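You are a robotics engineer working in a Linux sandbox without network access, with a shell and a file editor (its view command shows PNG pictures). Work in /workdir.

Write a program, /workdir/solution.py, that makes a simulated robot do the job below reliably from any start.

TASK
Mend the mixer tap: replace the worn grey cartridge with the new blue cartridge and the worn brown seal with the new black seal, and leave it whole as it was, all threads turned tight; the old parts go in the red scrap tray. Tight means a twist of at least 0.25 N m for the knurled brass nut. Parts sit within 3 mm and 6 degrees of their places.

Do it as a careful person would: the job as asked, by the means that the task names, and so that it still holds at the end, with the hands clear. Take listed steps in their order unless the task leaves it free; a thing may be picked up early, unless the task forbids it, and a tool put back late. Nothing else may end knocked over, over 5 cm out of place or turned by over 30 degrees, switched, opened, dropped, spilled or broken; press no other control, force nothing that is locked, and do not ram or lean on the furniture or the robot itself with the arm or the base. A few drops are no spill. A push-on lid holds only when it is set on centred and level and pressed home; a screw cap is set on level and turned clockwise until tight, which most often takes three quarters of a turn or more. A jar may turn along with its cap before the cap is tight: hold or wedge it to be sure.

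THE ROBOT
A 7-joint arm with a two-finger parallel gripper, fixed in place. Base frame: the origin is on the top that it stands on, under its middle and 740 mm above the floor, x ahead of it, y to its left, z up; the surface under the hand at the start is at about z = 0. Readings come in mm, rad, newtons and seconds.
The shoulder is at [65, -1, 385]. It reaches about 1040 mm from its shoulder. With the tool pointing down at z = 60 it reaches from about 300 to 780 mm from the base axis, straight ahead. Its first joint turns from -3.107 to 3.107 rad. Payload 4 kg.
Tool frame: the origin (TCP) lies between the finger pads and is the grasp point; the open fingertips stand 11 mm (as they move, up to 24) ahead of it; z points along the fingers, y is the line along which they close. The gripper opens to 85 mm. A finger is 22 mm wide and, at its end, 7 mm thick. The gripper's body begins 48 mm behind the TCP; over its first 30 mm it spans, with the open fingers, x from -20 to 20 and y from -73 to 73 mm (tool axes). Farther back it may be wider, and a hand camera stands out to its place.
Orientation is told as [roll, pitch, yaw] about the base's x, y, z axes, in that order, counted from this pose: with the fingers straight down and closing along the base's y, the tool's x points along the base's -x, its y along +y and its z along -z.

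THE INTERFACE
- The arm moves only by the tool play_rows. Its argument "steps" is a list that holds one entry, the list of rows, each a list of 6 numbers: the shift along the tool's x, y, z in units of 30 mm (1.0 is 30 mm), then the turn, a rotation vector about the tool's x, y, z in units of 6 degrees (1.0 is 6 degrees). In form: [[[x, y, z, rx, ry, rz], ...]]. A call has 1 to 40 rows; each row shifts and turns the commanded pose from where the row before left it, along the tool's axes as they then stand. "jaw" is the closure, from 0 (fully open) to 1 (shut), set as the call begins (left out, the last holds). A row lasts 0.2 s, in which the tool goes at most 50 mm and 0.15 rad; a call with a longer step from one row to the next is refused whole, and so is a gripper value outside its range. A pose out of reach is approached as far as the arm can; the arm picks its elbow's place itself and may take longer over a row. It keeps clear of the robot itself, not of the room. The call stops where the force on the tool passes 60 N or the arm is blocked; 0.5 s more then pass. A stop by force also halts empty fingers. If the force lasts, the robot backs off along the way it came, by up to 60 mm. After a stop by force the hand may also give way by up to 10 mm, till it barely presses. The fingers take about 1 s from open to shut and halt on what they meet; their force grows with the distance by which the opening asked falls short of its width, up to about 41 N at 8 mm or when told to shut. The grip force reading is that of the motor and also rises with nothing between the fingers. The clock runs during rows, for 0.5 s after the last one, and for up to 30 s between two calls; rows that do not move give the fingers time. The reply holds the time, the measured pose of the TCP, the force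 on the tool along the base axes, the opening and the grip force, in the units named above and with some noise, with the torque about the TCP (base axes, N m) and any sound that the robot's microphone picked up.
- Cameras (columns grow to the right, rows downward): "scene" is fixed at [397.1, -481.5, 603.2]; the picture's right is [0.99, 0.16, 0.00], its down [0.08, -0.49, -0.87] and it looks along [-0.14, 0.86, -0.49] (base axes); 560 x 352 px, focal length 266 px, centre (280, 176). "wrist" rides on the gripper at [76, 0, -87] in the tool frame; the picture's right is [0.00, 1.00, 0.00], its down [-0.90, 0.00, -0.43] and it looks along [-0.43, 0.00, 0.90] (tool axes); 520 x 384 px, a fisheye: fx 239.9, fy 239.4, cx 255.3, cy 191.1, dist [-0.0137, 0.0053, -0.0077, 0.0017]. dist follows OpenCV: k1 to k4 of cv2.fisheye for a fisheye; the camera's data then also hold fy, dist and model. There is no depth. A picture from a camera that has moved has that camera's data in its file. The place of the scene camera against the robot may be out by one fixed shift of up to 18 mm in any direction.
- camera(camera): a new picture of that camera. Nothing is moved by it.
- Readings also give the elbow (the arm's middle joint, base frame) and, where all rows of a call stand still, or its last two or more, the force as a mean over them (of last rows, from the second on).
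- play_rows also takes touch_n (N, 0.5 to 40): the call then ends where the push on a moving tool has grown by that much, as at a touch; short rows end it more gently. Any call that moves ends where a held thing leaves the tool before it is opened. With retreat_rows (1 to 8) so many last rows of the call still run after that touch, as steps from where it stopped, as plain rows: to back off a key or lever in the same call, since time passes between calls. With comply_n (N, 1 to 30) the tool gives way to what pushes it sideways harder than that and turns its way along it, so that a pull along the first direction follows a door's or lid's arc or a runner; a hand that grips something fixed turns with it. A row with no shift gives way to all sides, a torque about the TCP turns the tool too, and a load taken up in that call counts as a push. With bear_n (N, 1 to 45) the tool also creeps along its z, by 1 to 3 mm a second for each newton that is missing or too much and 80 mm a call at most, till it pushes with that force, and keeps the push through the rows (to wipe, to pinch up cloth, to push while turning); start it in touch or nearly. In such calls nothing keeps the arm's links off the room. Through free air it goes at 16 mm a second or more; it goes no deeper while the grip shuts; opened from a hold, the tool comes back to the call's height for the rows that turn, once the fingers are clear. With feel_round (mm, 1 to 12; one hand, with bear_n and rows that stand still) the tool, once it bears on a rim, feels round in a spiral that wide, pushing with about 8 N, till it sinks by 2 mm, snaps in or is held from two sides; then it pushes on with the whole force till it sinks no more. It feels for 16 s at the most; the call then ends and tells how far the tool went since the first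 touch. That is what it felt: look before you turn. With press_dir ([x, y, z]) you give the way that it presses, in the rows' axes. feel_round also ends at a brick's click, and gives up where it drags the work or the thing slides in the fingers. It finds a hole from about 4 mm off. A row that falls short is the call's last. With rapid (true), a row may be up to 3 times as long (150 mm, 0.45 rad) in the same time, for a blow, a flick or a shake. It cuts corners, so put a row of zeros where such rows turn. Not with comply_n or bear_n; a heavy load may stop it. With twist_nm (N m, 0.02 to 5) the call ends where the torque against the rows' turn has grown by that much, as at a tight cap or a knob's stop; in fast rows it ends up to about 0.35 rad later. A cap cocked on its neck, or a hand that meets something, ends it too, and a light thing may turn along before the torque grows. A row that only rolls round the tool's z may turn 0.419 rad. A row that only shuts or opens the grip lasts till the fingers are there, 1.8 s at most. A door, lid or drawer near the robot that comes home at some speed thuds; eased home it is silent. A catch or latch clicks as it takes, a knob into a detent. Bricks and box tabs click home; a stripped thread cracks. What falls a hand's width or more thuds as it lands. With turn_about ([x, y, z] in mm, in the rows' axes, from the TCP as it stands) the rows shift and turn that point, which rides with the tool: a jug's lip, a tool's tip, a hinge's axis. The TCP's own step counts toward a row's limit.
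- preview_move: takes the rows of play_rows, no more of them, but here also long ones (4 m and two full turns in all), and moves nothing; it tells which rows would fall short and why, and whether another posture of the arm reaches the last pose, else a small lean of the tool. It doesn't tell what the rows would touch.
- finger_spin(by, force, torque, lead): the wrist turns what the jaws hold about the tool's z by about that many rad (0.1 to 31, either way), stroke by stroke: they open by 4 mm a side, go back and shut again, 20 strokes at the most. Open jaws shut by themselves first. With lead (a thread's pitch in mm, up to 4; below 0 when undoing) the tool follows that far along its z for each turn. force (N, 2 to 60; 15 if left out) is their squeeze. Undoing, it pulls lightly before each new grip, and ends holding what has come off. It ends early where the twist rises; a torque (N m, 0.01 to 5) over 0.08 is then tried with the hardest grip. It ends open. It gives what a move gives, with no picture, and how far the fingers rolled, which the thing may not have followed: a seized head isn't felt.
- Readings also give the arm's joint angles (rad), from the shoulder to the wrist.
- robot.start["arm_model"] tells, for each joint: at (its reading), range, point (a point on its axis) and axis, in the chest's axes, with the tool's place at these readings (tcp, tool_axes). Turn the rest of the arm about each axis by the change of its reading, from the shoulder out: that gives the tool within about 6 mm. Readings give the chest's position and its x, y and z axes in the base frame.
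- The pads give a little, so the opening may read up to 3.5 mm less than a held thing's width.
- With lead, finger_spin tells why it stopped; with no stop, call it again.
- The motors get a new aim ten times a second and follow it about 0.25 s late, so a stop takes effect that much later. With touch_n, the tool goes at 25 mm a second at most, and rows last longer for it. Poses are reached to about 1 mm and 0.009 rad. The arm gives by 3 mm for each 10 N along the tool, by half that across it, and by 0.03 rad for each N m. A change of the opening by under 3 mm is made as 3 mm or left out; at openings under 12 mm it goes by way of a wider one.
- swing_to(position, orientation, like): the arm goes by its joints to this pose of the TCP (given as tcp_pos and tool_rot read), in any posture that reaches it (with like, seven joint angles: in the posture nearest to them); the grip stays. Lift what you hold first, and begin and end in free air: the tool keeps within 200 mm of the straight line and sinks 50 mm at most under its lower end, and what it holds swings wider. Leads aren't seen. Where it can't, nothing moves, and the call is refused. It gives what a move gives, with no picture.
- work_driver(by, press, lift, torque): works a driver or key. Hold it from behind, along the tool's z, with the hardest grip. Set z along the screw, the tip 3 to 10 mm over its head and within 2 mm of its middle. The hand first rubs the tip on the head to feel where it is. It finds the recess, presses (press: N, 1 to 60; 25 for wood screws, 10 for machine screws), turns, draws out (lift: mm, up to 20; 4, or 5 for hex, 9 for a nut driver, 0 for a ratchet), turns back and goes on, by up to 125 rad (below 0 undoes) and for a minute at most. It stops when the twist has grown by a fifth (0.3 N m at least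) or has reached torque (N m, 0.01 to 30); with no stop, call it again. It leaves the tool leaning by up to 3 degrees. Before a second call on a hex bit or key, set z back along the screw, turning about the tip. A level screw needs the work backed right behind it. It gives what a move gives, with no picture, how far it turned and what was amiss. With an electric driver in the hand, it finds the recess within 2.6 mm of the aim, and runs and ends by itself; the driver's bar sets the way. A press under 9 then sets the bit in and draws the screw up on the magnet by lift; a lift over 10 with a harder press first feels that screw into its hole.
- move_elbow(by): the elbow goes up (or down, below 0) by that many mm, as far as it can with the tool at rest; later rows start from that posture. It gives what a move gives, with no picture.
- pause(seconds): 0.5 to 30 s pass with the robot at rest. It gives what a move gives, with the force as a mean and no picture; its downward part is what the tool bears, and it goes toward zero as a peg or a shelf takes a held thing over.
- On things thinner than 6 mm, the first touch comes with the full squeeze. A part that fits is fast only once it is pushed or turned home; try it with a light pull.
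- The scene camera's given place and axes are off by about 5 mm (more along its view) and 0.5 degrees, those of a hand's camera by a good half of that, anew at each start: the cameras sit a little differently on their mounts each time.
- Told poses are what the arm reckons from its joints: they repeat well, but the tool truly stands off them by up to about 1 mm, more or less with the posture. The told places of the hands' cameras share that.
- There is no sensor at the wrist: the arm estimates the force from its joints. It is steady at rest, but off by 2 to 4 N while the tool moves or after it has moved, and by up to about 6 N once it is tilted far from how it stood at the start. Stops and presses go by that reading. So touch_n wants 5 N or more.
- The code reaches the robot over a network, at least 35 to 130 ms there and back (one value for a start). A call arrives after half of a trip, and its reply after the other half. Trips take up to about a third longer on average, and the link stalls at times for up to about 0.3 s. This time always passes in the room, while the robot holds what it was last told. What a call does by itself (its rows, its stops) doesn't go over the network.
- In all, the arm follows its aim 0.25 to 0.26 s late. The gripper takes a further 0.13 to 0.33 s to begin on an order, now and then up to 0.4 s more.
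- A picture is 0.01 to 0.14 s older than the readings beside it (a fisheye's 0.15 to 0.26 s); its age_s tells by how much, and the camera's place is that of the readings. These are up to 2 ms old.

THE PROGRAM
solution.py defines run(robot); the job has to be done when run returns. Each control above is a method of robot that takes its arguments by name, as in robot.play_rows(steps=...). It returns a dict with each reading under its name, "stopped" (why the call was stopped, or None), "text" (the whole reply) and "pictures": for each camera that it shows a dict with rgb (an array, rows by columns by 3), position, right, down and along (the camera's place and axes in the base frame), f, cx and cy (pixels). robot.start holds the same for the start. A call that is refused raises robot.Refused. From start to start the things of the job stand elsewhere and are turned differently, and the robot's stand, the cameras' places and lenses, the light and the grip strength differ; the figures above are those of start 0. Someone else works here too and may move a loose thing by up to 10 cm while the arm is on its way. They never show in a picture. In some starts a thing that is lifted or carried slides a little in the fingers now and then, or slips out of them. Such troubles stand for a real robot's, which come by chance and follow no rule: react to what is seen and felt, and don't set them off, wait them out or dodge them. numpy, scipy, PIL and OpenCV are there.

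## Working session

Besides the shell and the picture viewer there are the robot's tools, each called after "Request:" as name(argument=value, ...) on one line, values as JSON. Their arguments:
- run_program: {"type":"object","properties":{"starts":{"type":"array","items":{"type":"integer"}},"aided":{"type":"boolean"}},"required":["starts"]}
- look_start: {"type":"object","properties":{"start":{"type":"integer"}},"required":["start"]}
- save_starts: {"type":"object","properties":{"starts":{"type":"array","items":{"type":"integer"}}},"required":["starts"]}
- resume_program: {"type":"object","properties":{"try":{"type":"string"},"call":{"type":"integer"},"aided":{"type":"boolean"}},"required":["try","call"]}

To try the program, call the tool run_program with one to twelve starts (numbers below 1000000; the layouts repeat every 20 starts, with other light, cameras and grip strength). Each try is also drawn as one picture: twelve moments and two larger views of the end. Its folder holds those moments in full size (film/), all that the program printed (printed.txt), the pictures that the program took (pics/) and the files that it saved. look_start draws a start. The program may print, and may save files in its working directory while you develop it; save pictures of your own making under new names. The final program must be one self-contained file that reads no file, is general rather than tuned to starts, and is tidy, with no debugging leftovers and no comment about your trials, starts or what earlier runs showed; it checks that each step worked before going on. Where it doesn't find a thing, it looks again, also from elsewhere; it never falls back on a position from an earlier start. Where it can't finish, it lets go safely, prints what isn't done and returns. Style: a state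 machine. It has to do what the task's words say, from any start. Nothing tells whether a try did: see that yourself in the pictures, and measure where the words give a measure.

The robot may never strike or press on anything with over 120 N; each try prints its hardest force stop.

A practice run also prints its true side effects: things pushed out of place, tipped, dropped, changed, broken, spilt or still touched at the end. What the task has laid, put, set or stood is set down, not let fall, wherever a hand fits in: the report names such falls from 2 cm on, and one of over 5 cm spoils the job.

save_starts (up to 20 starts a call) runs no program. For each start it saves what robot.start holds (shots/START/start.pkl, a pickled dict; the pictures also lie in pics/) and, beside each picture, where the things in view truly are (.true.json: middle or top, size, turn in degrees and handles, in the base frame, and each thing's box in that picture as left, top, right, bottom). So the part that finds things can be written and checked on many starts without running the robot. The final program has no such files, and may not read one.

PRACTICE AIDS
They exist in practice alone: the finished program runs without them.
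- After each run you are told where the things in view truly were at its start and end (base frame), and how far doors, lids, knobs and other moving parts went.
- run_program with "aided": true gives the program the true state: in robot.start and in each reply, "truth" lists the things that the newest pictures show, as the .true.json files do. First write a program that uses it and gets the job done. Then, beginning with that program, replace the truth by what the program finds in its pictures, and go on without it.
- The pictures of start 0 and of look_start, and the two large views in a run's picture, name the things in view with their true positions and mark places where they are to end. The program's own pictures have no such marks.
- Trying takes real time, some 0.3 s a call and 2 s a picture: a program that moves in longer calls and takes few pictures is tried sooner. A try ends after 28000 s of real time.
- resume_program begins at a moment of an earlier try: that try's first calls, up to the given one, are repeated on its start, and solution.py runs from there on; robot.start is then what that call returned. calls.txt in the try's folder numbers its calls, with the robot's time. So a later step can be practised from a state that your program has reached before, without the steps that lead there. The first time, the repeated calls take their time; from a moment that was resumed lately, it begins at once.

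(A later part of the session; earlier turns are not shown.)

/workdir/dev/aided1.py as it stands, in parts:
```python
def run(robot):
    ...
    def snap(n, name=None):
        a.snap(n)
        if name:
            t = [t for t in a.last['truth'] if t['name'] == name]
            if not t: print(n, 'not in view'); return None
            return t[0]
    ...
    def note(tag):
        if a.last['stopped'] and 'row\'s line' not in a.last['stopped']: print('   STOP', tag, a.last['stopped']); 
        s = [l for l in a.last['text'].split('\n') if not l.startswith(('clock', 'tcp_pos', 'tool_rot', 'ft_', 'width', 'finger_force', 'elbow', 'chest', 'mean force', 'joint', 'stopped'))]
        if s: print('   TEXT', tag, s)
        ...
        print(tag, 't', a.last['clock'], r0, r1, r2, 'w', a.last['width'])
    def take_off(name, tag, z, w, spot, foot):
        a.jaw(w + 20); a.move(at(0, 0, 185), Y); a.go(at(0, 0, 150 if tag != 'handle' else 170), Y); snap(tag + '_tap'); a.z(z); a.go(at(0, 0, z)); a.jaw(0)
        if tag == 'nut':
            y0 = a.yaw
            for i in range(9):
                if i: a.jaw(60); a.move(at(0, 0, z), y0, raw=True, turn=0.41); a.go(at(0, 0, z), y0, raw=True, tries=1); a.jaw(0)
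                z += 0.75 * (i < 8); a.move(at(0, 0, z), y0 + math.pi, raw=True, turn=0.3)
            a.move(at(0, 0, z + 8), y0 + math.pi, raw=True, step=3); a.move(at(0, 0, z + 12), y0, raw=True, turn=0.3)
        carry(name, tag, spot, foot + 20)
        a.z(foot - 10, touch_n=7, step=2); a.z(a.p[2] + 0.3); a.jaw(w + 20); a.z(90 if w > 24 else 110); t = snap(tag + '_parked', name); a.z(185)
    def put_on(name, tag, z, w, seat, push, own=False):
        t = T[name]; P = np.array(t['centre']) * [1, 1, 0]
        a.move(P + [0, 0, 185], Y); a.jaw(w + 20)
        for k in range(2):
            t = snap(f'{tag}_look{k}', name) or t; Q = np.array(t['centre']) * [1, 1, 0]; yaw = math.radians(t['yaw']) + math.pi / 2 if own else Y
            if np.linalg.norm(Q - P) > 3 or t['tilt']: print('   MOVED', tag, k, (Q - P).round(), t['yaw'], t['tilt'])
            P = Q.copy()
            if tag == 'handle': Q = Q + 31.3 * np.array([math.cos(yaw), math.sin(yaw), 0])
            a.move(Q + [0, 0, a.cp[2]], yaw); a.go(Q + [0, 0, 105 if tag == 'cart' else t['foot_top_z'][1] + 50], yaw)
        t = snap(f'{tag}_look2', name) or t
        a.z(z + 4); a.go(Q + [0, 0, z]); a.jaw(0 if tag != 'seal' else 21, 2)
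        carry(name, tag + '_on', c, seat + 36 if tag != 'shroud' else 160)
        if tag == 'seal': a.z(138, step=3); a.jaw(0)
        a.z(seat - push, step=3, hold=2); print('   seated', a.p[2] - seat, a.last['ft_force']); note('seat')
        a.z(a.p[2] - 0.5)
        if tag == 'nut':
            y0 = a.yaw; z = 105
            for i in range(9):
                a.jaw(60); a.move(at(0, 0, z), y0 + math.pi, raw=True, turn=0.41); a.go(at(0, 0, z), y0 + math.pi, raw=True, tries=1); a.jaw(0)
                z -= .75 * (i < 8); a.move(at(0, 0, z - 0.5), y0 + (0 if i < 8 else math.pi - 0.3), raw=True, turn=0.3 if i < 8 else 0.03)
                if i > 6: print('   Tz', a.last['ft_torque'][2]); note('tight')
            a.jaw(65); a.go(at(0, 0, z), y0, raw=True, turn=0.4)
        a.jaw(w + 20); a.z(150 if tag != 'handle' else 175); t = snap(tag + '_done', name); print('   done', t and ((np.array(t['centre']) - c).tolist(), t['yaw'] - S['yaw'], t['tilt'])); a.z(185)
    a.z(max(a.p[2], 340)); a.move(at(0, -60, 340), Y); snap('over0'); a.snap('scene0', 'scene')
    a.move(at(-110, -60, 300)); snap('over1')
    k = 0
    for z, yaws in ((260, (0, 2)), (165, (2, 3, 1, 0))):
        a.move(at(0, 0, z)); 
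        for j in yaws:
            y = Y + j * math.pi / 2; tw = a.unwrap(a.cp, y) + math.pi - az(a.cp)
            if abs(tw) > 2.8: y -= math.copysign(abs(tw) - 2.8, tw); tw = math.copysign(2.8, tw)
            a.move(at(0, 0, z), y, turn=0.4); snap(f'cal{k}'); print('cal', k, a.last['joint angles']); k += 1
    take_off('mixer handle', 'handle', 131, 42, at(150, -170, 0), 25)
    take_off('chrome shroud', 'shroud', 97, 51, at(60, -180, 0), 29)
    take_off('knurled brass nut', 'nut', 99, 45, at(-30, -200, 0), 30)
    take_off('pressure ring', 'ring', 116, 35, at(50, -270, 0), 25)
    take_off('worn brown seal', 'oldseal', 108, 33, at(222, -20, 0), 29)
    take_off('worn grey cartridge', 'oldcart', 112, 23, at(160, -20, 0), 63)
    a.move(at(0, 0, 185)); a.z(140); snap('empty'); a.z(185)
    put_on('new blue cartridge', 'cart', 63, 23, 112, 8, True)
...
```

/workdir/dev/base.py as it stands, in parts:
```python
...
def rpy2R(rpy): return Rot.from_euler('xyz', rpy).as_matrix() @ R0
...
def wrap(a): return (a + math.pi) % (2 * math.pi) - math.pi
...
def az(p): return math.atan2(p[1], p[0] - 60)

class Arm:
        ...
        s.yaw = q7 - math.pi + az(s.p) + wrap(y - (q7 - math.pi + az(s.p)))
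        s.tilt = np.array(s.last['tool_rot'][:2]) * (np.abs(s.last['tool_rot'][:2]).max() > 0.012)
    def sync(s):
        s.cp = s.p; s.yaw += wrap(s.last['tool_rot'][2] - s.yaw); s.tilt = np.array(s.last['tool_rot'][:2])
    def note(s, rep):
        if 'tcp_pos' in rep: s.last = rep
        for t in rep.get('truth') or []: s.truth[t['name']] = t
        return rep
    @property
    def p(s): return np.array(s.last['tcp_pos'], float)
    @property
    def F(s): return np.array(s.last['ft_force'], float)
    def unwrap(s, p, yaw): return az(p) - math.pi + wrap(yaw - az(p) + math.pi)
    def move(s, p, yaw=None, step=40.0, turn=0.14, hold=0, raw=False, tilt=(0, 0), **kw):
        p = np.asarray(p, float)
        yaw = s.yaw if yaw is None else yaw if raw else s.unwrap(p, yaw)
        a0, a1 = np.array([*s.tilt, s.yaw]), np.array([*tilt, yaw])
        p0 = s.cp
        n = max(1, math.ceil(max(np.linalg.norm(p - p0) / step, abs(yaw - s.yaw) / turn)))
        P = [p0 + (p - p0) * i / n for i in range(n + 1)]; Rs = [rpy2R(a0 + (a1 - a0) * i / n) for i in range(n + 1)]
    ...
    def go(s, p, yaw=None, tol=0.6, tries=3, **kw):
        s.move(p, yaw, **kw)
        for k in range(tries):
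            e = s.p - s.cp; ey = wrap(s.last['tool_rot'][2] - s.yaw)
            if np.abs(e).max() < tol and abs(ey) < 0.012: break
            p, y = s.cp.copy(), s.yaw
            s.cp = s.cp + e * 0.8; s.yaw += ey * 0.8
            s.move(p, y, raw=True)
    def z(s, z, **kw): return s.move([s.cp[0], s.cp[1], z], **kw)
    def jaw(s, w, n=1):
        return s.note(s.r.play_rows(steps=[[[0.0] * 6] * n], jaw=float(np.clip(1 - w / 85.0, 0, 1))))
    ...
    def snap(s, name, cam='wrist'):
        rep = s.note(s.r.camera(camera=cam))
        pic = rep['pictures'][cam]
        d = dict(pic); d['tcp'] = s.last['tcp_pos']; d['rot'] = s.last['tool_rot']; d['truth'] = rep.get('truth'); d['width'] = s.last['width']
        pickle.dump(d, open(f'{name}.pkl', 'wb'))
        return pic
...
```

Request:
run_program(starts=[0,1,2,4,5,6], aided=true)

```text
start 0: the program crashed; ended at 33 s after 32 calls; force stops 0; side effects: wj tap lever is still touched; picture: runs/014_start0/film.png
truly, at the start (base frame, mm): new blue cartridge middle [293.0, 247.0, 40.0], turned 29.0 degrees; new black seal middle [242.0, 219.0, 8.0], turned 29.0 degrees; chrome shroud middle [327.0, 449.0, 87.0], turned 41.0 degrees; mixer handle middle [348.0, 425.0, 119.0], turned 41.0 degrees; red scrap tray top [485.0, 557.0, 4.0], turned 41.0 degrees; tap leaflet middle [233.0, 643.0, 133.0], turned 26.0 degrees
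truly, at the end (base frame, mm): new blue cartridge middle [293.0, 247.0, 40.0], turned 29.0 degrees; new black seal middle [242.0, 219.0, 8.0], turned 29.0 degrees; chrome shroud middle [327.0, 449.0, 87.0], turned 41.0 degrees; mixer handle middle [347.0, 425.0, 119.0], turned 41.0 degrees; red scrap tray top [485.0, 557.0, 4.0], turned 41.0 degrees; tap leaflet middle [233.0, 643.0, 133.0], turned 26.0 degrees; red scrap tray middle [485.0, 557.0, 8.0], turned 41.0 degrees; spares tray middle [266.0, 232.0, 8.0], turned 29.0 degrees
cal 0 [1.473, 0.723, 0.78, 1.473, -0.532, 1.164, -1.463]
cal 1 [0.492, 0.89, -1.079, 1.431, 0.798, 1.286, 0.656]
cal 2 [0.525, 1.004, -0.965, 1.532, 0.899, 1.091, 0.578]
cal 3 [0.438, 1.178, -1.265, 1.524, 1.147, 1.304, 1.993]
cal 4 [1.539, 0.925, 0.916, 1.576, -0.82, 1.059, 0.319]
cal 5 [1.672, 1.121, 1.286, 1.585, -1.112, 1.306, -1.072]
Traceback (most recent call last):
  File "solution.py", line 145, in run
    take_off('mixer handle', 'handle', 131, 42, at(150, -170, 0), 25)
    ~~~~~~~~^^^^^^^^^^^^^^^^^^^^^^^^^^^^^^^^^^^^^^^^^^^^^^^^^^^^^^^^^
  File "solution.py", line 111, in take_off
    carry(name, tag, spot, foot + 20)
    ~~~~~^^^^^^^^^^^^^^^^^^^^^^^^^^^^
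  File "solution.py", line 98, in carry
    r0 = rel(snap(tag + '_grip', name))
  File "solution.py", line 92, in rel
    return (a.R.T @ (np.array(t['centre']) - a.p)).round(1).tolist(), t['tilt'], round(math.degrees(wrap(math.radians(t['yaw']) + math.pi / 2 - a.last['tool_rot'][2])))
            ^^^
AttributeError: 'Arm' object has no attribute 'R'. Did you mean: 'r'?

start 1: the program crashed; ended at 34 s after 30 calls; force stops 0; side effects: wj tap lever is still touched; picture: runs/014_start1/film.png
truly, at the start (base frame, mm): new blue cartridge middle [362.0, 241.0, 40.0], turned -6.0 degrees; new black seal middle [304.0, 247.0, 8.0], turned -6.0 degrees; chrome shroud middle [502.0, 285.0, 87.0], turned 2.0 degrees; mixer handle middle [503.0, 254.0, 119.0], turned 2.0 degrees; red scrap tray top [693.0, 271.0, 4.0], turned 2.0 degrees; tap leaflet middle [395.0, 521.0, 133.0], turned -15.0 degrees; spares tray middle [332.0, 244.0, 8.0], turned -6.0 degrees
truly, at the end (base frame, mm): new blue cartridge middle [362.0, 241.0, 40.0], turned -6.0 degrees; new black seal middle [304.0, 247.0, 8.0], turned -6.0 degrees; chrome shroud middle [502.0, 285.0, 87.0], turned 2.0 degrees; mixer handle middle [503.0, 254.0, 119.0], turned 2.0 degrees; red scrap tray top [693.0, 271.0, 4.0], turned 2.0 degrees; spares tray middle [332.0, 244.0, 8.0], turned -6.0 degrees; red scrap tray middle [693.0, 271.0, 8.0], turned 2.0 degrees; tap leaflet middle [395.0, 521.0, 133.0], turned -15.0 degrees
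cal 0 [1.058, 0.763, 0.881, 1.464, -0.609, 1.203, -1.628]
cal 1 [-0.033, 1.115, -1.45, 1.415, 1.103, 1.527, 0.262]
cal 2 [-0.028, 1.239, -1.349, 1.513, 1.222, 1.381, 0.192]
cal 3 [-0.042, 1.363, -1.525, 1.508, 1.358, 1.536, 1.717]
cal 4 [0.913, 0.831, 0.592, 1.552, -0.545, 0.93, -0.105]
cal 5 [1.208, 1.147, 1.311, 1.564, -1.131, 1.34, -1.29]
Traceback (most recent call last):
  File "solution.py", line 145, in run
    take_off('mixer handle', 'handle', 131, 42, at(150, -170, 0), 25)
    ~~~~~~~~^^^^^^^^^^^^^^^^^^^^^^^^^^^^^^^^^^^^^^^^^^^^^^^^^^^^^^^^^
  File "solution.py", line 111, in take_off
    carry(name, tag, spot, foot + 20)
    ~~~~~^^^^^^^^^^^^^^^^^^^^^^^^^^^^
  File "solution.py", line 98, in carry
    r0 = rel(snap(tag + '_grip', name))
  File "solution.py", line 92, in rel
    return (a.R.T @ (np.array(t['centre']) - a.p)).round(1).tolist(), t['tilt'], round(math.degrees(wrap(math.radians(t['yaw']) + math.pi / 2 - a.last['tool_rot'][2])))
            ^^^
AttributeError: 'Arm' object has no attribute 'R'. Did you mean: 'r'?

start 2: the program crashed; ended at 27 s after 29 calls; force stops 0; side effects: wj tap lever is still touched; picture: runs/014_start2/film.png
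truly, at the start (base frame, mm): new blue cartridge middle [382.0, -116.0, 40.0], turned -40.0 degrees; new black seal middle [337.0, -79.0, 8.0], turned -40.0 degrees; chrome shroud middle [571.0, -110.0, 87.0], turned -39.0 degrees; mixer handle middle [551.0, -135.0, 119.0], turned -39.0 degrees; red scrap tray top [706.0, -246.0, 4.0], turned -39.0 degrees; tap leaflet middle [661.0, 61.0, 133.0], turned -47.0 degrees; spares tray middle [359.0, -97.0, 8.0], turned -40.0 degrees; red scrap tray middle [706.0, -246.0, 8.0], turned -39.0 degrees
truly, at the end (base frame, mm): new blue cartridge middle [382.0, -116.0, 40.0], turned -40.0 degrees; new black seal middle [337.0, -79.0, 8.0], turned -40.0 degrees; chrome shroud middle [571.0, -110.0, 87.0], turned -39.0 degrees; mixer handle middle [551.0, -135.0, 119.0], turned -39.0 degrees; red scrap tray top [706.0, -246.0, 4.0], turned -39.0 degrees; tap leaflet middle [661.0, 61.0, 133.0], turned -47.0 degrees; red scrap tray middle [706.0, -246.0, 8.0], turned -39.0 degrees; spares tray middle [359.0, -97.0, 8.0], turned -40.0 degrees
cal 0 [0.164, 0.693, 0.656, 1.471, -0.447, 1.131, -1.682]
cal 1 [-0.766, 0.916, -1.124, 1.431, 0.836, 1.311, 0.483]
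cal 2 [-0.74, 1.037, -1.025, 1.527, 0.948, 1.133, 0.4]
cal 3 [-0.82, 1.241, -1.358, 1.522, 1.223, 1.384, 1.829]
cal 4 [0.244, 0.888, 0.813, 1.573, -0.737, 1.009, 0.11]
cal 5 [0.44, 1.166, 1.351, 1.581, -1.157, 1.361, -1.203]
Traceback (most recent call last):
  File "solution.py", line 145, in run
    take_off('mixer handle', 'handle', 131, 42, at(150, -170, 0), 25)
    ~~~~~~~~^^^^^^^^^^^^^^^^^^^^^^^^^^^^^^^^^^^^^^^^^^^^^^^^^^^^^^^^^
  File "solution.py", line 111, in take_off
    carry(name, tag, spot, foot + 20)
    ~~~~~^^^^^^^^^^^^^^^^^^^^^^^^^^^^
  File "solution.py", line 98, in carry
    r0 = rel(snap(tag + '_grip', name))
  File "solution.py", line 92, in rel
    return (a.R.T @ (np.array(t['centre']) - a.p)).round(1).tolist(), t['tilt'], round(math.degrees(wrap(math.radians(t['yaw']) + math.pi / 2 - a.last['tool_rot'][2])))
            ^^^
AttributeError: 'Arm' object has no attribute 'R'. Did you mean: 'r'?

start 4: the program crashed; ended at 32 s after 30 calls; force stops 0; side effects: wj tap lever is still touched; picture: runs/014_start4/film.png
truly, at the start (base frame, mm): new blue cartridge middle [610.0, 397.0, 40.0], turned -137.0 degrees; new black seal middle [652.0, 437.0, 8.0], turned -137.0 degrees; chrome shroud middle [526.0, 194.0, 87.0], turned -131.0 degrees; mixer handle middle [503.0, 215.0, 119.0], turned -131.0 degrees; red scrap tray top [386.0, 65.0, 4.0], turned -131.0 degrees
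truly, at the end (base frame, mm): new blue cartridge middle [610.0, 397.0, 40.0], turned -137.0 degrees; new black seal middle [652.0, 437.0, 8.0], turned -137.0 degrees; chrome shroud middle [526.0, 194.0, 87.0], turned -131.0 degrees; mixer handle middle [503.0, 215.0, 119.0], turned -131.0 degrees; red scrap tray top [386.0, 65.0, 4.0], turned -131.0 degrees; red scrap tray middle [386.0, 65.0, 8.0], turned -131.0 degrees; tap leaflet middle [759.0, 108.0, 133.0], turned -142.0 degrees; spares tray middle [631.0, 418.0, 8.0], turned -137.0 degrees
cal 0 [0.394, 0.593, 0.0, 1.525, 0.002, 1.021, 2.033]
cal 1 [1.061, 0.932, 1.33, 1.55, -0.916, 1.393, -0.365]
cal 2 [1.035, 1.061, 1.225, 1.646, -1.058, 1.234, -0.279]
cal 3 [0.476, 0.737, 0.136, 1.618, -0.131, 0.798, 0.578]
cal 4 [1.07, 1.138, 1.342, 1.649, -1.143, 1.326, -1.813]
cal 5 [-0.105, 0.953, -0.904, 1.588, 0.841, 1.035, 1.375]
Traceback (most recent call last):
  File "solution.py", line 145, in run
    take_off('mixer handle', 'handle', 131, 42, at(150, -170, 0), 25)
    ~~~~~~~~^^^^^^^^^^^^^^^^^^^^^^^^^^^^^^^^^^^^^^^^^^^^^^^^^^^^^^^^^
  File "solution.py", line 111, in take_off
    carry(name, tag, spot, foot + 20)
    ~~~~~^^^^^^^^^^^^^^^^^^^^^^^^^^^^
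  File "solution.py", line 98, in carry
    r0 = rel(snap(tag + '_grip', name))
  File "solution.py", line 92, in rel
    return (a.R.T @ (np.array(t['centre']) - a.p)).round(1).tolist(), t['tilt'], round(math.degrees(wrap(math.radians(t['yaw']) + math.pi / 2 - a.last['tool_rot'][2])))
            ^^^
AttributeError: 'Arm' object has no attribute 'R'. Did you mean: 'r'?

start 5: the program crashed; ended at 31 s after 29 calls; force stops 0; side effects: wj tap lever is still touched; picture: runs/014_start5/film.png
truly, at the start (base frame, mm): new blue cartridge middle [386.0, 47.0, 40.0], turned -29.0 degrees; new black seal middle [336.0, 75.0, 8.0], turned -29.0 degrees; chrome shroud middle [506.0, 216.0, 87.0], turned 7.0 degrees; mixer handle middle [510.0, 185.0, 119.0], turned 7.0 degrees; red scrap tray top [697.0, 219.0, 4.0], turned 7.0 degrees; tap leaflet middle [543.0, 445.0, 133.0], turned 9.0 degrees; basin mixer box middle [-11.0, 417.0, 30.0], turned 10.0 degrees
truly, at the end (base frame, mm): new blue cartridge middle [386.0, 47.0, 40.0], turned -29.0 degrees; new black seal middle [336.0, 75.0, 8.0], turned -29.0 degrees; chrome shroud middle [506.0, 216.0, 87.0], turned 7.0 degrees; mixer handle middle [510.0, 185.0, 119.0], turned 7.0 degrees; red scrap tray top [697.0, 219.0, 4.0], turned 7.0 degrees; tap leaflet middle [543.0, 445.0, 133.0], turned 9.0 degrees; red scrap tray middle [697.0, 219.0, 8.0], turned 7.0 degrees; spares tray middle [360.0, 62.0, 8.0], turned -29.0 degrees
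cal 0 [0.974, 0.698, 0.888, 1.58, -0.579, 1.145, -1.405]
cal 1 [-0.209, 1.066, -1.445, 1.531, 1.058, 1.477, 0.424]
cal 2 [-0.192, 1.192, -1.332, 1.63, 1.197, 1.325, 0.342]
cal 3 [-0.209, 1.33, -1.515, 1.632, 1.337, 1.499, 1.843]
cal 4 [0.806, 0.771, 0.579, 1.674, -0.532, 0.857, 0.122]
cal 5 [1.138, 1.122, 1.339, 1.689, -1.136, 1.306, -1.016]
Traceback (most recent call last):
  File "solution.py", line 145, in run
    take_off('mixer handle', 'handle', 131, 42, at(150, -170, 0), 25)
    ~~~~~~~~^^^^^^^^^^^^^^^^^^^^^^^^^^^^^^^^^^^^^^^^^^^^^^^^^^^^^^^^^
  File "solution.py", line 111, in take_off
    carry(name, tag, spot, foot + 20)
    ~~~~~^^^^^^^^^^^^^^^^^^^^^^^^^^^^
  File "solution.py", line 98, in carry
    r0 = rel(snap(tag + '_grip', name))
  File "solution.py", line 92, in rel
    return (a.R.T @ (np.array(t['centre']) - a.p)).round(1).tolist(), t['tilt'], round(math.degrees(wrap(math.radians(t['yaw']) + math.pi / 2 - a.last['tool_rot'][2])))
            ^^^
AttributeError: 'Arm' object has no attribute 'R'. Did you mean: 'r'?

start 6: the program crashed; ended at 32 s after 31 calls; force stops 0; side effects: wj tap lever is still touched; picture: runs/014_start6/film.png
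truly, at the start (base frame, mm): new blue cartridge middle [426.0, 22.0, 40.0], turned -30.0 degrees; new black seal middle [376.0, 51.0, 8.0], turned -30.0 degrees; chrome shroud middle [540.0, 164.0, 87.0], turned -4.0 degrees; mixer handle middle [538.0, 132.0, 119.0], turned -4.0 degrees; red scrap tray top [728.0, 131.0, 4.0], turned -4.0 degrees
truly, at the end (base frame, mm): new blue cartridge middle [426.0, 22.0, 40.0], turned -30.0 degrees; new black seal middle [376.0, 51.0, 8.0], turned -30.0 degrees; chrome shroud middle [540.0, 164.0, 87.0], turned -4.0 degrees; mixer handle middle [537.0, 132.0, 119.0], turned -4.0 degrees; red scrap tray top [728.0, 131.0, 4.0], turned -4.0 degrees; spares tray middle [400.0, 37.0, 8.0], turned -30.0 degrees; red scrap tray middle [728.0, 131.0, 8.0], turned -4.0 degrees; tap leaflet middle [551.0, 492.0, 133.0], turned -1.0 degrees
cal 0 [0.325, 0.6, -0.003, 1.513, 0.005, 1.028, -1.972]
cal 1 [-0.264, 0.927, -1.189, 1.491, 0.874, 1.316, 0.492]
cal 2 [-0.239, 1.051, -1.084, 1.587, 1.004, 1.141, 0.407]
cal 3 [-0.295, 1.215, -1.342, 1.585, 1.215, 1.354, 1.864]
cal 4 [0.801, 0.866, 0.815, 1.628, -0.733, 0.979, 0.197]
cal 5 [1.007, 1.173, 1.386, 1.641, -1.178, 1.368, -1.086]
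Traceback (most recent call last):
  File "solution.py", line 145, in run
    take_off('mixer handle', 'handle', 131, 42, at(150, -170, 0), 25)
    ~~~~~~~~^^^^^^^^^^^^^^^^^^^^^^^^^^^^^^^^^^^^^^^^^^^^^^^^^^^^^^^^^
  File "solution.py", line 111, in take_off
    carry(name, tag, spot, foot + 20)
    ~~~~~^^^^^^^^^^^^^^^^^^^^^^^^^^^^
  File "solution.py", line 98, in carry
    r0 = rel(snap(tag + '_grip', name))
  File "solution.py", line 92, in rel
    return (a.R.T @ (np.array(t['centre']) - a.p)).round(1).tolist(), t['tilt'], round(math.degrees(wrap(math.radians(t['yaw']) + math.pi / 2 - a.last['tool_rot'][2])))
            ^^^
AttributeError: 'Arm' object has no attribute 'R'. Did you mean: 'r'?
```

```bash
cd /workdir/dev && python3 - <<'EOF'
s=open('base.py').read()
s=s.replace("    @property\n    def F(s)","    @property\n    def R(s): return rpy2R(s.last['tool_rot'])\n    @property\n    def F(s)")
s=s.replace("    def z(s, z, **kw)","""    def swing(s, p, yaw):
        yaw = s.unwrap(p, yaw); q = list(s.last['joint angles'])
        like = [az(p), 0.7, 0.0, 1.6, 0.0, 0.85, yaw + math.pi - az(p)]
        s.note(s.r.swing_to(position=[float(v) for v in p], orientation=[0.0, 0.0, float(wrap(yaw))], like=[float(v) for v in like]))
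        s.cp, s.yaw, s.tilt = np.array(p, float), yaw, np.zeros(2)
    def z(s, z, **kw)""")
s=s.replace("d['width'] = s.last['width']","d['width'] = s.last['width']; d['q'] = s.last['joint angles']")
open('base.py','w').write(s)
s=open('aided1.py').read()
s=s.replace("a.move(at(0, 0, z), y, turn=0.4); snap(f'cal{k}'); print('cal', k, a.last['joint angles']); k += 1","a.swing(at(0, 0, z), y); snap(f'cal{k}'); k += 1\n            if S['yaw'] == 41: print('cal', k, a.last['clock'], a.last['joint angles'], (a.p - a.cp).round(1))")
s=s.replace("a.z(max(a.p[2], 340)); a.move(at(0, -60, 340), Y); snap('over0')","a.z(max(a.p[2], 340)); a.move(at(0, -60, 340), Y); a.swing(a.cp, Y); snap('over0')")
s=s.replace("    def take_off(name, tag, z, w, spot, foot):\n        a.jaw(w + 20); a.move(at(0, 0, 185), Y);","    def take_off(name, tag, z, w, spot, foot):\n        a.jaw(w + 20); a.move(at(0, 0, 185), Y); a.swing(a.cp, Y);")
s=s.replace("        a.move(P + [0, 0, 185], Y); a.jaw(w + 20)","        a.swing(a.cp, Y); a.move(P + [0, 0, 185], Y); a.jaw(w + 20)")
open('aided1.py','w').write(s)
EOF
cat base.py aided1.py > ../solution.py
```

```text
(no output)
```

Request:
run_program(starts=[0], aided=true)

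```text
start 0: the program ran to its end; ended at 551 s after 426 calls; force stops 1, the hardest at 67 N; side effects: wj tap seal old was dropped, not set down; picture: runs/015_start0/film.png
truly, at the start (base frame, mm): new blue cartridge middle [293.0, 247.0, 40.0], turned 29.0 degrees; new black seal middle [242.0, 219.0, 8.0], turned 29.0 degrees; chrome shroud middle [327.0, 449.0, 87.0], turned 41.0 degrees; mixer handle middle [348.0, 425.0, 119.0], turned 41.0 degrees; red scrap tray top [485.0, 557.0, 4.0], turned 41.0 degrees; tap leaflet middle [233.0, 643.0, 133.0], turned 26.0 degrees
truly, at the end (base frame, mm): chrome shroud middle [486.0, 348.0, 19.0], turned 58.0 degrees; mixer handle middle [348.0, 425.0, 119.0], turned 42.0 degrees; knurled brass nut middle [327.0, 449.0, 85.0], turned 37.0 degrees; worn grey cartridge middle [461.0, 538.0, 40.0], turned 40.0 degrees; worn brown seal middle [398.0, 518.0, 16.0], turned 40.0 degrees; red scrap tray top [485.0, 558.0, 4.0], turned 41.0 degrees; tap leaflet middle [233.0, 643.0, 133.0], turned 26.0 degrees; red scrap tray middle [485.0, 558.0, 8.0], turned 41.0 degrees; spares tray middle [266.0, 232.0, 8.0], turned 29.0 degrees
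1 ([31.7, 0.1, 12.1], 2, 0) ([31.3, 0.8, 12.1], 2, 0) ([31.2, 1.2, 12.1], 2, 0) w 42.2
shroud t 84.1 ([0.4, 0.8, 10.2], 0, 0) ([0.4, 1.2, 10.2], 0, 0) ([-0.2, 0.6, 11.1], 0, 0) w 50.7
nut t 197.0 ([0.2, 0.5, 14.8], 0, 2) ([-0.1, 0.6, 14.4], 0, 2) ([0.0, 0.4, 14.0], 0, 2) w 44.9
ring t 220.3 ([0.9, 0.7, 21.3], 0, -1) ([0.8, 1.0, 21.9], 0, -1) ([0.7, 0.5, 22.4], 0, -1) w 34.7
   STOP lift stopped in row 8: the held thing left the tool; the commanded pose is now the measured one
   TEXT carry ['out of reach, approached as far as the arm can: row 6 (row 6: joint 4 at its end (1 is at the shoulder); short by 4.0 mm and 0.0 rad)']
oldseal t 247.4 ([-0.2, 1.0, 21.4], 0, 0) ([-6.3, -76.8, 159.3], 93, 6) ([-26.4, 122.5, 32.8], 90, -1) w 0.0
oldcart t 271.8 ([0.6, 0.2, 22.1], 2, 0) ([0.9, 1.0, 22.2], 1, 0) ([0.8, 0.4, 23.4], 1, 0) w 22.1
cart_on t 299.7 ([-0.9, 0.6, 23.0], 0, 0) ([-0.2, 0.5, 23.2], 0, 0) ([-0.7, 0.4, 23.4], 0, 0) w 22.1
   seated 0.4000000000000057 [-1.8, -4.3, 16.1]
   done ([0.0, 0.0, 89.0], 0.0, 0)
seal_on t 328.4 ([-0.2, 0.1, 21.5], 0, -13) ([-0.3, 0.8, 24.8], 0, -15) ([-0.1, 0.6, 25.4], 0, -15) w 28.6
   seated 3.9000000000000057 [-4.1, -5.9, 29.7]
   done ([0.0, 0.0, 87.0], -15.0, 0)
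ring_on t 359.7 ([0.4, 0.1, 20.4], 0, -1) ([0.5, -0.1, 21.2], 0, -1) ([0.5, 0.6, 21.4], 0, -1) w 34.7
   seated -0.5999999999999943 [-1.4, -0.7, 11.4]
   done ([0.0, -1.0, 95.0], -2.0, 0)
nut_on t 384.8 ([0.4, 1.2, 13.5], 0, 3) ([0.4, 0.8, 13.5], 0, 3) ([1.0, 0.9, 13.5], 0, 3) w 44.9
   seated -0.5 [0.4, -1.1, 9.8]
   Tz 0.43
   Tz 0.61
   done ([0.0, 0.0, 85.0], -4.0, 0)
   STOP lift stopped in row 6: the held thing left the tool; the commanded pose is now the measured one
shroud_on t 512.6 ([-0.1, 1.1, 9.9], 0, 0) ([1.0, 7.1, 68.7], 0, 17) ([181.0, -54.5, 140.2], 0, 17) w 0.0
   seated 52.5 [-1.6, -0.7, 5.6]
   STOP seat stopped in row 15: the force on the tool passed its limit at 67 N (the readings are from after the stop); the commanded pose is now the measured one
   TEXT seat ['stops so far: 1, the hardest at 67 N']
   done ([159.0, -101.0, 19.0], 17.0, 0)
   TEXT lift ['stops so far: 1, the hardest at 67 N']
   TEXT carry ['stops so far: 1, the hardest at 67 N']
   TEXT lower ['stops so far: 1, the hardest at 67 N']
handle_on t 541.6 ([31.2, 0.1, 13.5], 0, 1) ([30.8, -0.3, 13.2], 0, 1) ([31.6, 0.7, 14.0], 0, 1) w 42.2
   seated 1.0999999999999943 [-1.2, -2.6, 16.0]
   TEXT seat ['stops so far: 1, the hardest at 67 N']
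   done ([21.0, -24.0, 119.0], 1.0, 2)
```

```bash
cd /workdir/dev; head -14 ../runs/015_start0/printed.txt | cut -c1-200
```

```text
cal 1 13.9 [1.058, 0.632, 0.042, 1.454, -0.028, 1.059, -1.868] [-0.4 -0.5  0.1]
cal 2 23.6 [1.012, 0.634, -0.037, 1.454, 0.03, 1.054, 1.23] [-0.1 -0.1 -0.2]
cal 3 25.6 [1.002, 0.766, -0.051, 1.555, 0.047, 0.82, 1.218] [-0.2 -0.5  0.1]
cal 4 30.8 [0.981, 0.77, -0.084, 1.553, 0.077, 0.822, 2.737] [-0.2 -0.4 -0.5]
cal 5 40.4 [1.03, 0.768, 0.0, 1.548, -0.002, 0.829, -0.311] [ 0.5 -0.3 -0.1]
cal 6 45.6 [1.052, 0.764, 0.037, 1.555, -0.038, 0.822, -1.857] [ 0.1 -0.1 -0.1]
handle t 59.1 ([31.7, 0.1, 12.1], 2, 0) ([31.3, 0.8, 12.1], 2, 0) ([31.2, 1.2, 12.1], 2, 0) w 42.2
shroud t 84.1 ([0.4, 0.8, 10.2], 0, 0) ([0.4, 1.2, 10.2], 0, 0) ([-0.2, 0.6, 11.1], 0, 0) w 50.7
nut t 197.0 ([0.2, 0.5, 14.8], 0, 2) ([-0.1, 0.6, 14.4], 0, 2) ([0.0, 0.4, 14.0], 0, 2) w 44.9
ring t 220.3 ([0.9, 0.7, 21.3], 0, -1) ([0.8, 1.0, 21.9], 0, -1) ([0.7, 0.5, 22.4], 0, -1) w 34.7
   STOP lift stopped in row 8: the held thing left the tool; the commanded pose is now the measured one
   TEXT carry ['out of reach, approached as far as the arm can: row 6 (row 6: joint 4 at its end (1 is at the shoulder); short by 4.0 mm and 0.0 rad)']
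oldseal t 247.4 ([-0.2, 1.0, 21.4], 0, 0) ([-6.3, -76.8, 159.3], 93, 6) ([-26.4, 122.5, 32.8], 90, -1) w 0.0
oldcart t 271.8 ([0.6, 0.2, 22.1], 2, 0) ([0.9, 1.0, 22.2], 1, 0) ([0.8, 0.4, 23.4], 1, 0) w 22.1
```

```bash
cd /workdir/dev && cat > aided2.py <<'EOF'
class Quit(Exception): pass
def run(robot):
    import builtins, traceback
    f = open('log.txt', 'w')
    def pr(*x): builtins.print(*x, file=f, flush=True)
    try: job(robot, pr)
    except Quit: pr('QUIT')
    except Exception: pr(traceback.format_exc()); builtins.print('crash')
def job(robot, print):
    a = Arm(robot); T = a.truth
    S = T['chrome shroud']; c = np.array(S['centre']) * [1, 1, 0]; ty = math.radians(S['yaw']); Y = ty + math.pi / 2
    ex = np.array([math.cos(ty), math.sin(ty), 0]); ey = np.array([-math.sin(ty), math.cos(ty), 0]); ez = np.array([0, 0, 1.])
    at = lambda x, y, z: c + x * ex + y * ey + z * ez
    used = set()
    def snap(n, name=None):
        while n in used: n += 'x'
        used.add(n); a.snap(n)
        if name:
            t = [t for t in a.last['truth'] if t['name'] == name]
            return t[0] if t else None
    def rel(t):
        if t is None: return None
        return (a.R.T @ (np.array(t['centre']) - a.p)).round(1).tolist(), t['tilt'], round(math.degrees(wrap(math.radians(t['yaw']) + math.pi / 2 - a.last['tool_rot'][2])))
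    def lost(name, tag):
        if a.last['stopped'] and 'left the tool' in a.last['stopped'] or a.last['width'] < 5:
            print('  LOST', tag, a.last['stopped'], 'at', ((a.p - c) @ np.array([ex, ey, ez]).T).round(), [l for l in a.last['text'].split('\n') if 'sound' in l or 'heard' in l])
            a.jaw(85); a.z(220); robot.pause(seconds=2); a.snap(tag + '_lostS', 'scene'); snap(tag + '_lost'); t = T[name]
            print('     lies', ((np.array(t['centre']) - c) @ np.array([ex, ey, ez]).T).round(), 'tilt', t['tilt'], 'yaw', t['yaw'] - S['yaw'], t['foot_top_z'])
            if t['tilt'] > 8 or t['foot_top_z'][0] > 5 or t['foot_top_z'][0] < -5: raise Quit
            return True
    def carry(name, tag, xy, zs, high):
        r0 = rel(snap(tag + '_grip', name))
        a.z(high, step=10)
        if lost(name, tag + '_lift'): return False
        r1 = rel(snap(tag + '_up', name))
        a.move([xy[0], xy[1], high], Y)
        if lost(name, tag + '_move'): return False
        a.move([xy[0], xy[1], zs], Y)
        if lost(name, tag + '_lower'): return False
        a.go([xy[0], xy[1], zs], Y); r2 = rel(snap(tag + '_over', name))
        if lost(name, tag + '_hold'): return False
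        big = r0 and r2 and (np.abs(np.array(r0[0]) - r2[0]).max() > 2 or abs(r0[1] - r2[1]) > 2)
        print('  SLID' if big else '', tag, 't', a.last['clock'], r0, r1, r2, 'w', a.last['width'])
        return True
    def pick(name, tag, z, w, own):
        t = T[name]; P = np.array(t['centre']) * [1, 1, 0]
        a.z(185); a.move(P + [0, 0, 185], Y); a.swing(a.cp, Y); a.jaw(w + 20)
        for k in range(3):
            t = snap(f'{tag}_look{k}', name) or t; Q = np.array(t['centre']) * [1, 1, 0]; yaw = math.radians(t['yaw']) + math.pi / 2 if own else Y
            moved = np.linalg.norm(Q - P) > 3
            if moved or t['tilt']: print('  MOVED', tag, k, (Q - P).round(), t['yaw'] - S['yaw'], t['tilt'])
            P = Q.copy()
            if 'handle' in tag: Q = Q + 31.3 * np.array([math.cos(yaw), math.sin(yaw), 0])
            if k and not moved: break
            a.move(Q + [0, 0, a.cp[2]], yaw); a.go(Q + [0, 0, 105 if 'cart' in tag else t['foot_top_z'][1] + 50], yaw)
        z += t['foot_top_z'][0]
        a.move(Q + [0, 0, z + 4]); a.go(Q + [0, 0, z]); a.jaw(0 if tag != 'seal' or S['yaw'] % 2 else 19, 2)
    def take_off(name, tag, z, w, spot, foot, high):
        a.jaw(w + 20); a.move(at(0, 0, 185), Y); a.swing(a.cp, Y); a.go(at(0, 0, 150 if tag != 'handle' else 170), Y); snap(tag + '_tap'); a.z(z); a.go(at(0, 0, z)); a.jaw(0)
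        if tag == 'nut':
            y0 = a.yaw; sg = 1 if y0 + math.pi - az(c) < 0 else 0; lo = y0 - math.pi * (1 - sg)
            for i in range(9):
                if i or not sg: a.jaw(60); a.move(at(0, 0, z), lo, raw=True, turn=0.41); a.go(at(0, 0, z), lo, raw=True, tries=1); a.jaw(0)
                z += 0.75 * (i < 8); a.move(at(0, 0, z), lo + math.pi, raw=True, turn=0.3)
            a.move(at(0, 0, z + 8), lo + math.pi, raw=True, step=3); a.move(at(0, 0, z + 12), y0, raw=True, turn=0.3)
        if tag == 'oldseal':
            a.z(130, step=4); a.jaw(42); a.z(118); a.go(at(0, 0, 118)); a.jaw(0)
        while not carry(name, tag, spot, foot + 20, high): pick(name, tag, foot - 4 * ('old' in tag), w, 'handle' in tag)
        a.z(foot - 10, touch_n=7, step=2); a.z(a.p[2] + 0.3); a.jaw(w + 20); a.z(90 if w > 24 else 110); t = snap(tag + '_parked', name); a.z(185)
    def put_on(name, tag, z, w, seat, push, own=False):
        pick(name, tag, z, w, own)
        while not carry(name, tag + '_on', c, {'cart': 148, 'seal': 156, 'ring': 156, 'nut': 160, 'shroud': 160, 'handle': 158}[tag], 170): pick(name, tag, z, w, own)
        a.z(seat - push, step=3, hold=2); print('   seated', round(a.p[2] - seat, 1), a.last['ft_force'], a.last['width'], a.last['stopped'] or '')
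        if a.p[2] - seat > 6: snap(tag + '_stuck'); raise Quit
        a.z(a.p[2] - 0.5)
        if tag == 'nut':
            y0 = a.yaw; z = 105; lo = y0 if y0 + math.pi - az(c) < 0 else y0 - math.pi
            for i in range(9):
                a.jaw(60); a.move(at(0, 0, z), lo + math.pi, raw=True, turn=0.41); a.go(at(0, 0, z), lo + math.pi, raw=True, tries=1); a.jaw(0)
                z -= .75 * (i < 8); a.move(at(0, 0, z - 0.5), lo + (0 if i < 8 else math.pi - 0.3), raw=True, turn=0.3 if i < 8 else 0.03)
                if i > 6: print('   Tz', a.last['ft_torque'][2], 'crack' in a.last['text'])
            a.jaw(65); a.go(at(0, 0, z), y0, raw=True, turn=0.4)
        a.jaw(w + 20); a.z(150 if tag != 'handle' else 175); t = snap(tag + '_done', name); print('   done', t and ((np.array(t['centre']) - c).tolist(), t['yaw'] - S['yaw'], t['tilt'])); a.z(185)
    a.z(max(a.p[2], 340)); a.move(at(0, -60, 340), Y); a.swing(a.cp, Y); snap('over0'); a.snap('scene0', 'scene')
    k = 0
    for z, yaws in ((260, (0, 2)), (165, (2, 3, 1, 0))):
        a.move(at(0, 0, z)); 
        for j in yaws:
            y = Y + j * math.pi / 2; tw = a.unwrap(a.cp, y) + math.pi - az(a.cp)
            if abs(tw) > 2.8: y -= math.copysign(abs(tw) - 2.8, tw)
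            a.swing(at(0, 0, z), y); snap(f'cal{k}'); k += 1
    far = 1 if (c @ ex) > 0 else 0
    take_off('mixer handle', 'handle', 131, 42, at(150 if far else 120, -170, 0), 25, 165)
    take_off('chrome shroud', 'shroud', 97, 51, at(60 if far else 30, -180, 0), 29, 165)
    take_off('knurled brass nut', 'nut', 99, 45, at(-25 if far else -60, -190, 0), 30, 165)
    take_off('pressure ring', 'ring', 116, 35, at(50, -270, 0), 25, 160)
    take_off('worn brown seal', 'oldseal', 108, 33, at(165, -20, 0), 29, 160)
    take_off('worn grey cartridge', 'oldcart', 112, 23, at(215, -20, 0), 63, 155)
    a.move(at(0, 0, 185)); a.z(140); snap('empty'); a.z(185)
    put_on('new blue cartridge', 'cart', 59, 23, 112, 8, True)
    put_on('new black seal', 'seal', 24.8, 33, 108, 10)
    put_on('pressure ring', 'ring', 25, 35, 116, 5)
    put_on('knurled brass nut', 'nut', 30, 45, 105, 4)
    put_on('chrome shroud', 'shroud', 29, 51, 97, 8)
    put_on('mixer handle', 'handle', 26, 42, 132, 7, True)
    a.z(280); snap('end')
EOF
cat base.py aided2.py > ../solution.py
```

```text
(no output)
```

Request:
run_program(starts=[1,2,4,5,6,9,10,15], aided=true)

```text
start 1: the program ran to its end; ended at 540 s after 409 calls; force stops 0; side effects: none; picture: runs/016_start1/film.png
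truly, at the start (base frame, mm): new blue cartridge middle [362.0, 241.0, 40.0], turned -6.0 degrees; new black seal middle [304.0, 247.0, 8.0], turned -6.0 degrees; chrome shroud middle [502.0, 285.0, 87.0], turned 2.0 degrees; mixer handle middle [503.0, 254.0, 119.0], turned 2.0 degrees; red scrap tray top [693.0, 271.0, 4.0], turned 2.0 degrees; tap leaflet middle [395.0, 521.0, 133.0], turned -15.0 degrees; spares tray middle [332.0, 244.0, 8.0], turned -6.0 degrees
truly, at the end (base frame, mm): chrome shroud middle [502.0, 285.0, 87.0], turned 2.0 degrees; mixer handle middle [503.0, 254.0, 119.0], turned 2.0 degrees; worn grey cartridge middle [718.0, 273.0, 40.0], turned 0.0 degrees; worn brown seal middle [667.0, 271.0, 8.0], turned 1.0 degrees; red scrap tray top [693.0, 271.0, 4.0], turned 2.0 degrees; tap leaflet middle [395.0, 521.0, 133.0], turned -15.0 degrees; spares tray middle [332.0, 244.0, 8.0], turned -6.0 degrees; red scrap tray middle [693.0, 271.0, 8.0], turned 2.0 degrees

start 2: the program ran to its end; ended at 568 s after 441 calls; force stops 0; side effects: none; picture: runs/016_start2/film.png
truly, at the start (base frame, mm): new blue cartridge middle [382.0, -116.0, 40.0], turned -40.0 degrees; new black seal middle [337.0, -79.0, 8.0], turned -40.0 degrees; chrome shroud middle [571.0, -110.0, 87.0], turned -39.0 degrees; mixer handle middle [551.0, -135.0, 119.0], turned -39.0 degrees; red scrap tray top [706.0, -246.0, 4.0], turned -39.0 degrees; tap leaflet middle [661.0, 61.0, 133.0], turned -47.0 degrees; spares tray middle [359.0, -97.0, 8.0], turned -40.0 degrees; red scrap tray middle [706.0, -246.0, 8.0], turned -39.0 degrees
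truly, at the end (base frame, mm): chrome shroud middle [571.0, -111.0, 87.0], turned -39.0 degrees; mixer handle middle [551.0, -135.0, 119.0], turned -39.0 degrees; worn grey cartridge middle [725.0, -261.0, 40.0], turned -40.0 degrees; worn brown seal middle [683.0, -227.0, 8.0], turned -40.0 degrees; red scrap tray top [707.0, -246.0, 4.0], turned -39.0 degrees; tap leaflet middle [661.0, 61.0, 133.0], turned -47.0 degrees; red scrap tray middle [707.0, -246.0, 8.0], turned -39.0 degrees; spares tray middle [359.0, -97.0, 8.0], turned -40.0 degrees

start 4: the program ran to its end; ended at 325 s after 243 calls; force stops 0; side effects: none; picture: runs/016_start4/film.png
truly, at the start (base frame, mm): new blue cartridge middle [610.0, 397.0, 40.0], turned -137.0 degrees; new black seal middle [652.0, 437.0, 8.0], turned -137.0 degrees; chrome shroud middle [526.0, 194.0, 87.0], turned -131.0 degrees; mixer handle middle [503.0, 215.0, 119.0], turned -131.0 degrees; red scrap tray top [386.0, 65.0, 4.0], turned -131.0 degrees
truly, at the end (base frame, mm): new blue cartridge middle [526.0, 194.0, 89.0], turned -131.0 degrees; new black seal middle [652.0, 437.0, 8.0], turned -137.0 degrees; pressure ring middle [289.0, 333.0, 4.0], turned -131.0 degrees; chrome shroud middle [372.0, 290.0, 19.0], turned -131.0 degrees; mixer handle middle [296.0, 236.0, 13.0], turned -131.0 degrees; knurled brass nut middle [423.0, 364.0, 16.0], turned 50.0 degrees; worn grey cartridge middle [370.0, 45.0, 40.0], turned -130.0 degrees; worn brown seal middle [403.0, 83.0, 8.0], turned -130.0 degrees; red scrap tray top [386.0, 65.0, 4.0], turned -131.0 degrees; spares tray middle [631.0, 418.0, 8.0], turned -137.0 degrees; tap leaflet middle [759.0, 108.0, 133.0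], turned -142.0 degrees; basin mixer box middle [1046.0, 389.0, 30.0], turned -128.0 degrees
crash

start 5: the program ran to its end; ended at 539 s after 412 calls; force stops 0; side effects: none; picture: runs/016_start5/film.png
truly, at the start (base frame, mm): new blue cartridge middle [386.0, 47.0, 40.0], turned -29.0 degrees; new black seal middle [336.0, 75.0, 8.0], turned -29.0 degrees; chrome shroud middle [506.0, 216.0, 87.0], turned 7.0 degrees; mixer handle middle [510.0, 185.0, 119.0], turned 7.0 degrees; red scrap tray top [697.0, 219.0, 4.0], turned 7.0 degrees; tap leaflet middle [543.0, 445.0, 133.0], turned 9.0 degrees; basin mixer box middle [-11.0, 417.0, 30.0], turned 10.0 degrees
truly, at the end (base frame, mm): chrome shroud middle [506.0, 216.0, 89.0], turned 7.0 degrees; mixer handle middle [510.0, 185.0, 120.0], turned 7.0 degrees; worn grey cartridge middle [722.0, 223.0, 40.0], turned 7.0 degrees; worn brown seal middle [672.0, 217.0, 8.0], turned 1.0 degrees; red scrap tray top [698.0, 219.0, 4.0], turned 7.0 degrees; tap leaflet middle [543.0, 445.0, 133.0], turned 9.0 degrees; red scrap tray middle [698.0, 219.0, 8.0], turned 7.0 degrees; spares tray middle [360.0, 62.0, 8.0], turned -30.0 degrees

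start 6: the program ran to its end; ended at 55 s after 36 calls; force stops 0; side effects: none; picture: runs/016_start6/film.png
truly, at the start (base frame, mm): new blue cartridge middle [426.0, 22.0, 40.0], turned -30.0 degrees; new black seal middle [376.0, 51.0, 8.0], turned -30.0 degrees; chrome shroud middle [540.0, 164.0, 87.0], turned -4.0 degrees; mixer handle middle [538.0, 132.0, 119.0], turned -4.0 degrees; red scrap tray top [728.0, 131.0, 4.0], turned -4.0 degrees
truly, at the end (base frame, mm): new blue cartridge middle [426.0, 22.0, 40.0], turned -30.0 degrees; new black seal middle [376.0, 51.0, 8.0], turned -30.0 degrees; chrome shroud middle [540.0, 164.0, 87.0], turned -4.0 degrees; mixer handle middle [738.0, -16.0, 16.0], turned -131.0 degrees; worn grey cartridge middle [540.0, 164.0, 89.0], turned -4.0 degrees; red scrap tray top [728.0, 131.0, 4.0], turned -4.0 degrees; red scrap tray middle [728.0, 131.0, 8.0], turned -4.0 degrees; spares tray middle [400.0, 37.0, 8.0], turned -30.0 degrees

start 9: the program ran to its end; ended at 591 s after 427 calls; force stops 0; side effects: none; picture: runs/016_start9/film.png
truly, at the start (base frame, mm): new blue cartridge middle [132.0, 354.0, 40.0], turned 9.0 degrees; new black seal middle [75.0, 345.0, 8.0], turned 9.0 degrees; chrome shroud middle [204.0, 538.0, 87.0], turned 42.0 degrees; mixer handle middle [226.0, 515.0, 119.0], turned 42.0 degrees; red scrap tray top [358.0, 651.0, 4.0], turned 42.0 degrees; basin mixer box middle [-333.0, 400.0, 30.0], turned 45.0 degrees; spares tray middle [102.0, 349.0, 8.0], turned 9.0 degrees; tap leaflet middle [69.0, 727.0, 133.0], turned 56.0 degrees
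truly, at the end (base frame, mm): chrome shroud middle [204.0, 538.0, 87.0], turned 42.0 degrees; mixer handle middle [225.0, 514.0, 119.0], turned 42.0 degrees; worn grey cartridge middle [376.0, 666.0, 40.0], turned 40.0 degrees; worn brown seal middle [339.0, 631.0, 8.0], turned 43.0 degrees; red scrap tray top [359.0, 653.0, 4.0], turned 42.0 degrees; tap leaflet middle [69.0, 727.0, 133.0], turned 56.0 degrees; red scrap tray middle [359.0, 653.0, 8.0], turned 42.0 degrees; spares tray middle [102.0, 349.0, 8.0], turned 9.0 degrees

start 10: the program ran to its end; ended at 555 s after 409 calls; force stops 0; side effects: none; picture: runs/016_start10/film.png
truly, at the start (base frame, mm): new blue cartridge middle [412.0, 22.0, 40.0], turned -19.0 degrees; new black seal middle [357.0, 41.0, 8.0], turned -19.0 degrees; chrome shroud middle [554.0, 164.0, 87.0], turned -6.0 degrees; mixer handle middle [551.0, 132.0, 119.0], turned -6.0 degrees; red scrap tray top [741.0, 124.0, 4.0], turned -6.0 degrees; spares tray middle [384.0, 32.0, 8.0], turned -19.0 degrees; red scrap tray middle [741.0, 124.0, 8.0], turned -6.0 degrees
truly, at the end (base frame, mm): chrome shroud middle [554.0, 164.0, 87.0], turned -6.0 degrees; mixer handle middle [551.0, 133.0, 119.0], turned -6.0 degrees; worn grey cartridge middle [766.0, 122.0, 40.0], turned -1.0 degrees; worn brown seal middle [715.0, 127.0, 8.0], turned -5.0 degrees; red scrap tray top [742.0, 124.0, 4.0], turned -6.0 degrees; tap leaflet middle [543.0, 415.0, 133.0], turned -17.0 degrees; red scrap tray middle [742.0, 124.0, 8.0], turned -6.0 degrees; spares tray middle [384.0, 32.0, 8.0], turned -19.0 degrees

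start 15: the program ran to its end; ended at 330 s after 253 calls; force stops 0; side effects: none; picture: runs/016_start15/film.png
truly, at the start (base frame, mm): new blue cartridge middle [170.0, -235.0, 40.0], turned -69.0 degrees; new black seal middle [150.0, -181.0, 8.0], turned -69.0 degrees; chrome shroud middle [401.0, -294.0, 87.0], turned -51.0 degrees; mixer handle middle [376.0, -313.0, 119.0], turned -51.0 degrees; red scrap tray top [504.0, -454.0, 4.0], turned -51.0 degrees; spares tray middle [160.0, -207.0, 8.0], turned -69.0 degrees
truly, at the end (base frame, mm): new blue cartridge middle [401.0, -294.0, 89.0], turned -51.0 degrees; new black seal middle [150.0, -181.0, 8.0], turned -69.0 degrees; pressure ring middle [222.0, -503.0, 4.0], turned -50.0 degrees; chrome shroud middle [299.0, -453.0, 19.0], turned -51.0 degrees; mixer handle middle [339.0, -538.0, 13.0], turned -51.0 degrees; knurled brass nut middle [238.0, -394.0, 16.0], turned -48.0 degrees; worn grey cartridge middle [521.0, -474.0, 40.0], turned -57.0 degrees; worn brown seal middle [494.0, -438.0, 20.0], turned -138.0 degrees; red scrap tray top [539.0, -474.0, 4.0], turned -42.0 degrees; spares tray middle [160.0, -207.0, 8.0], turned -69.0 degrees; tap leaflet middle [514.0, -132.0, 133.0], turned -54.0 degrees
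crash
```

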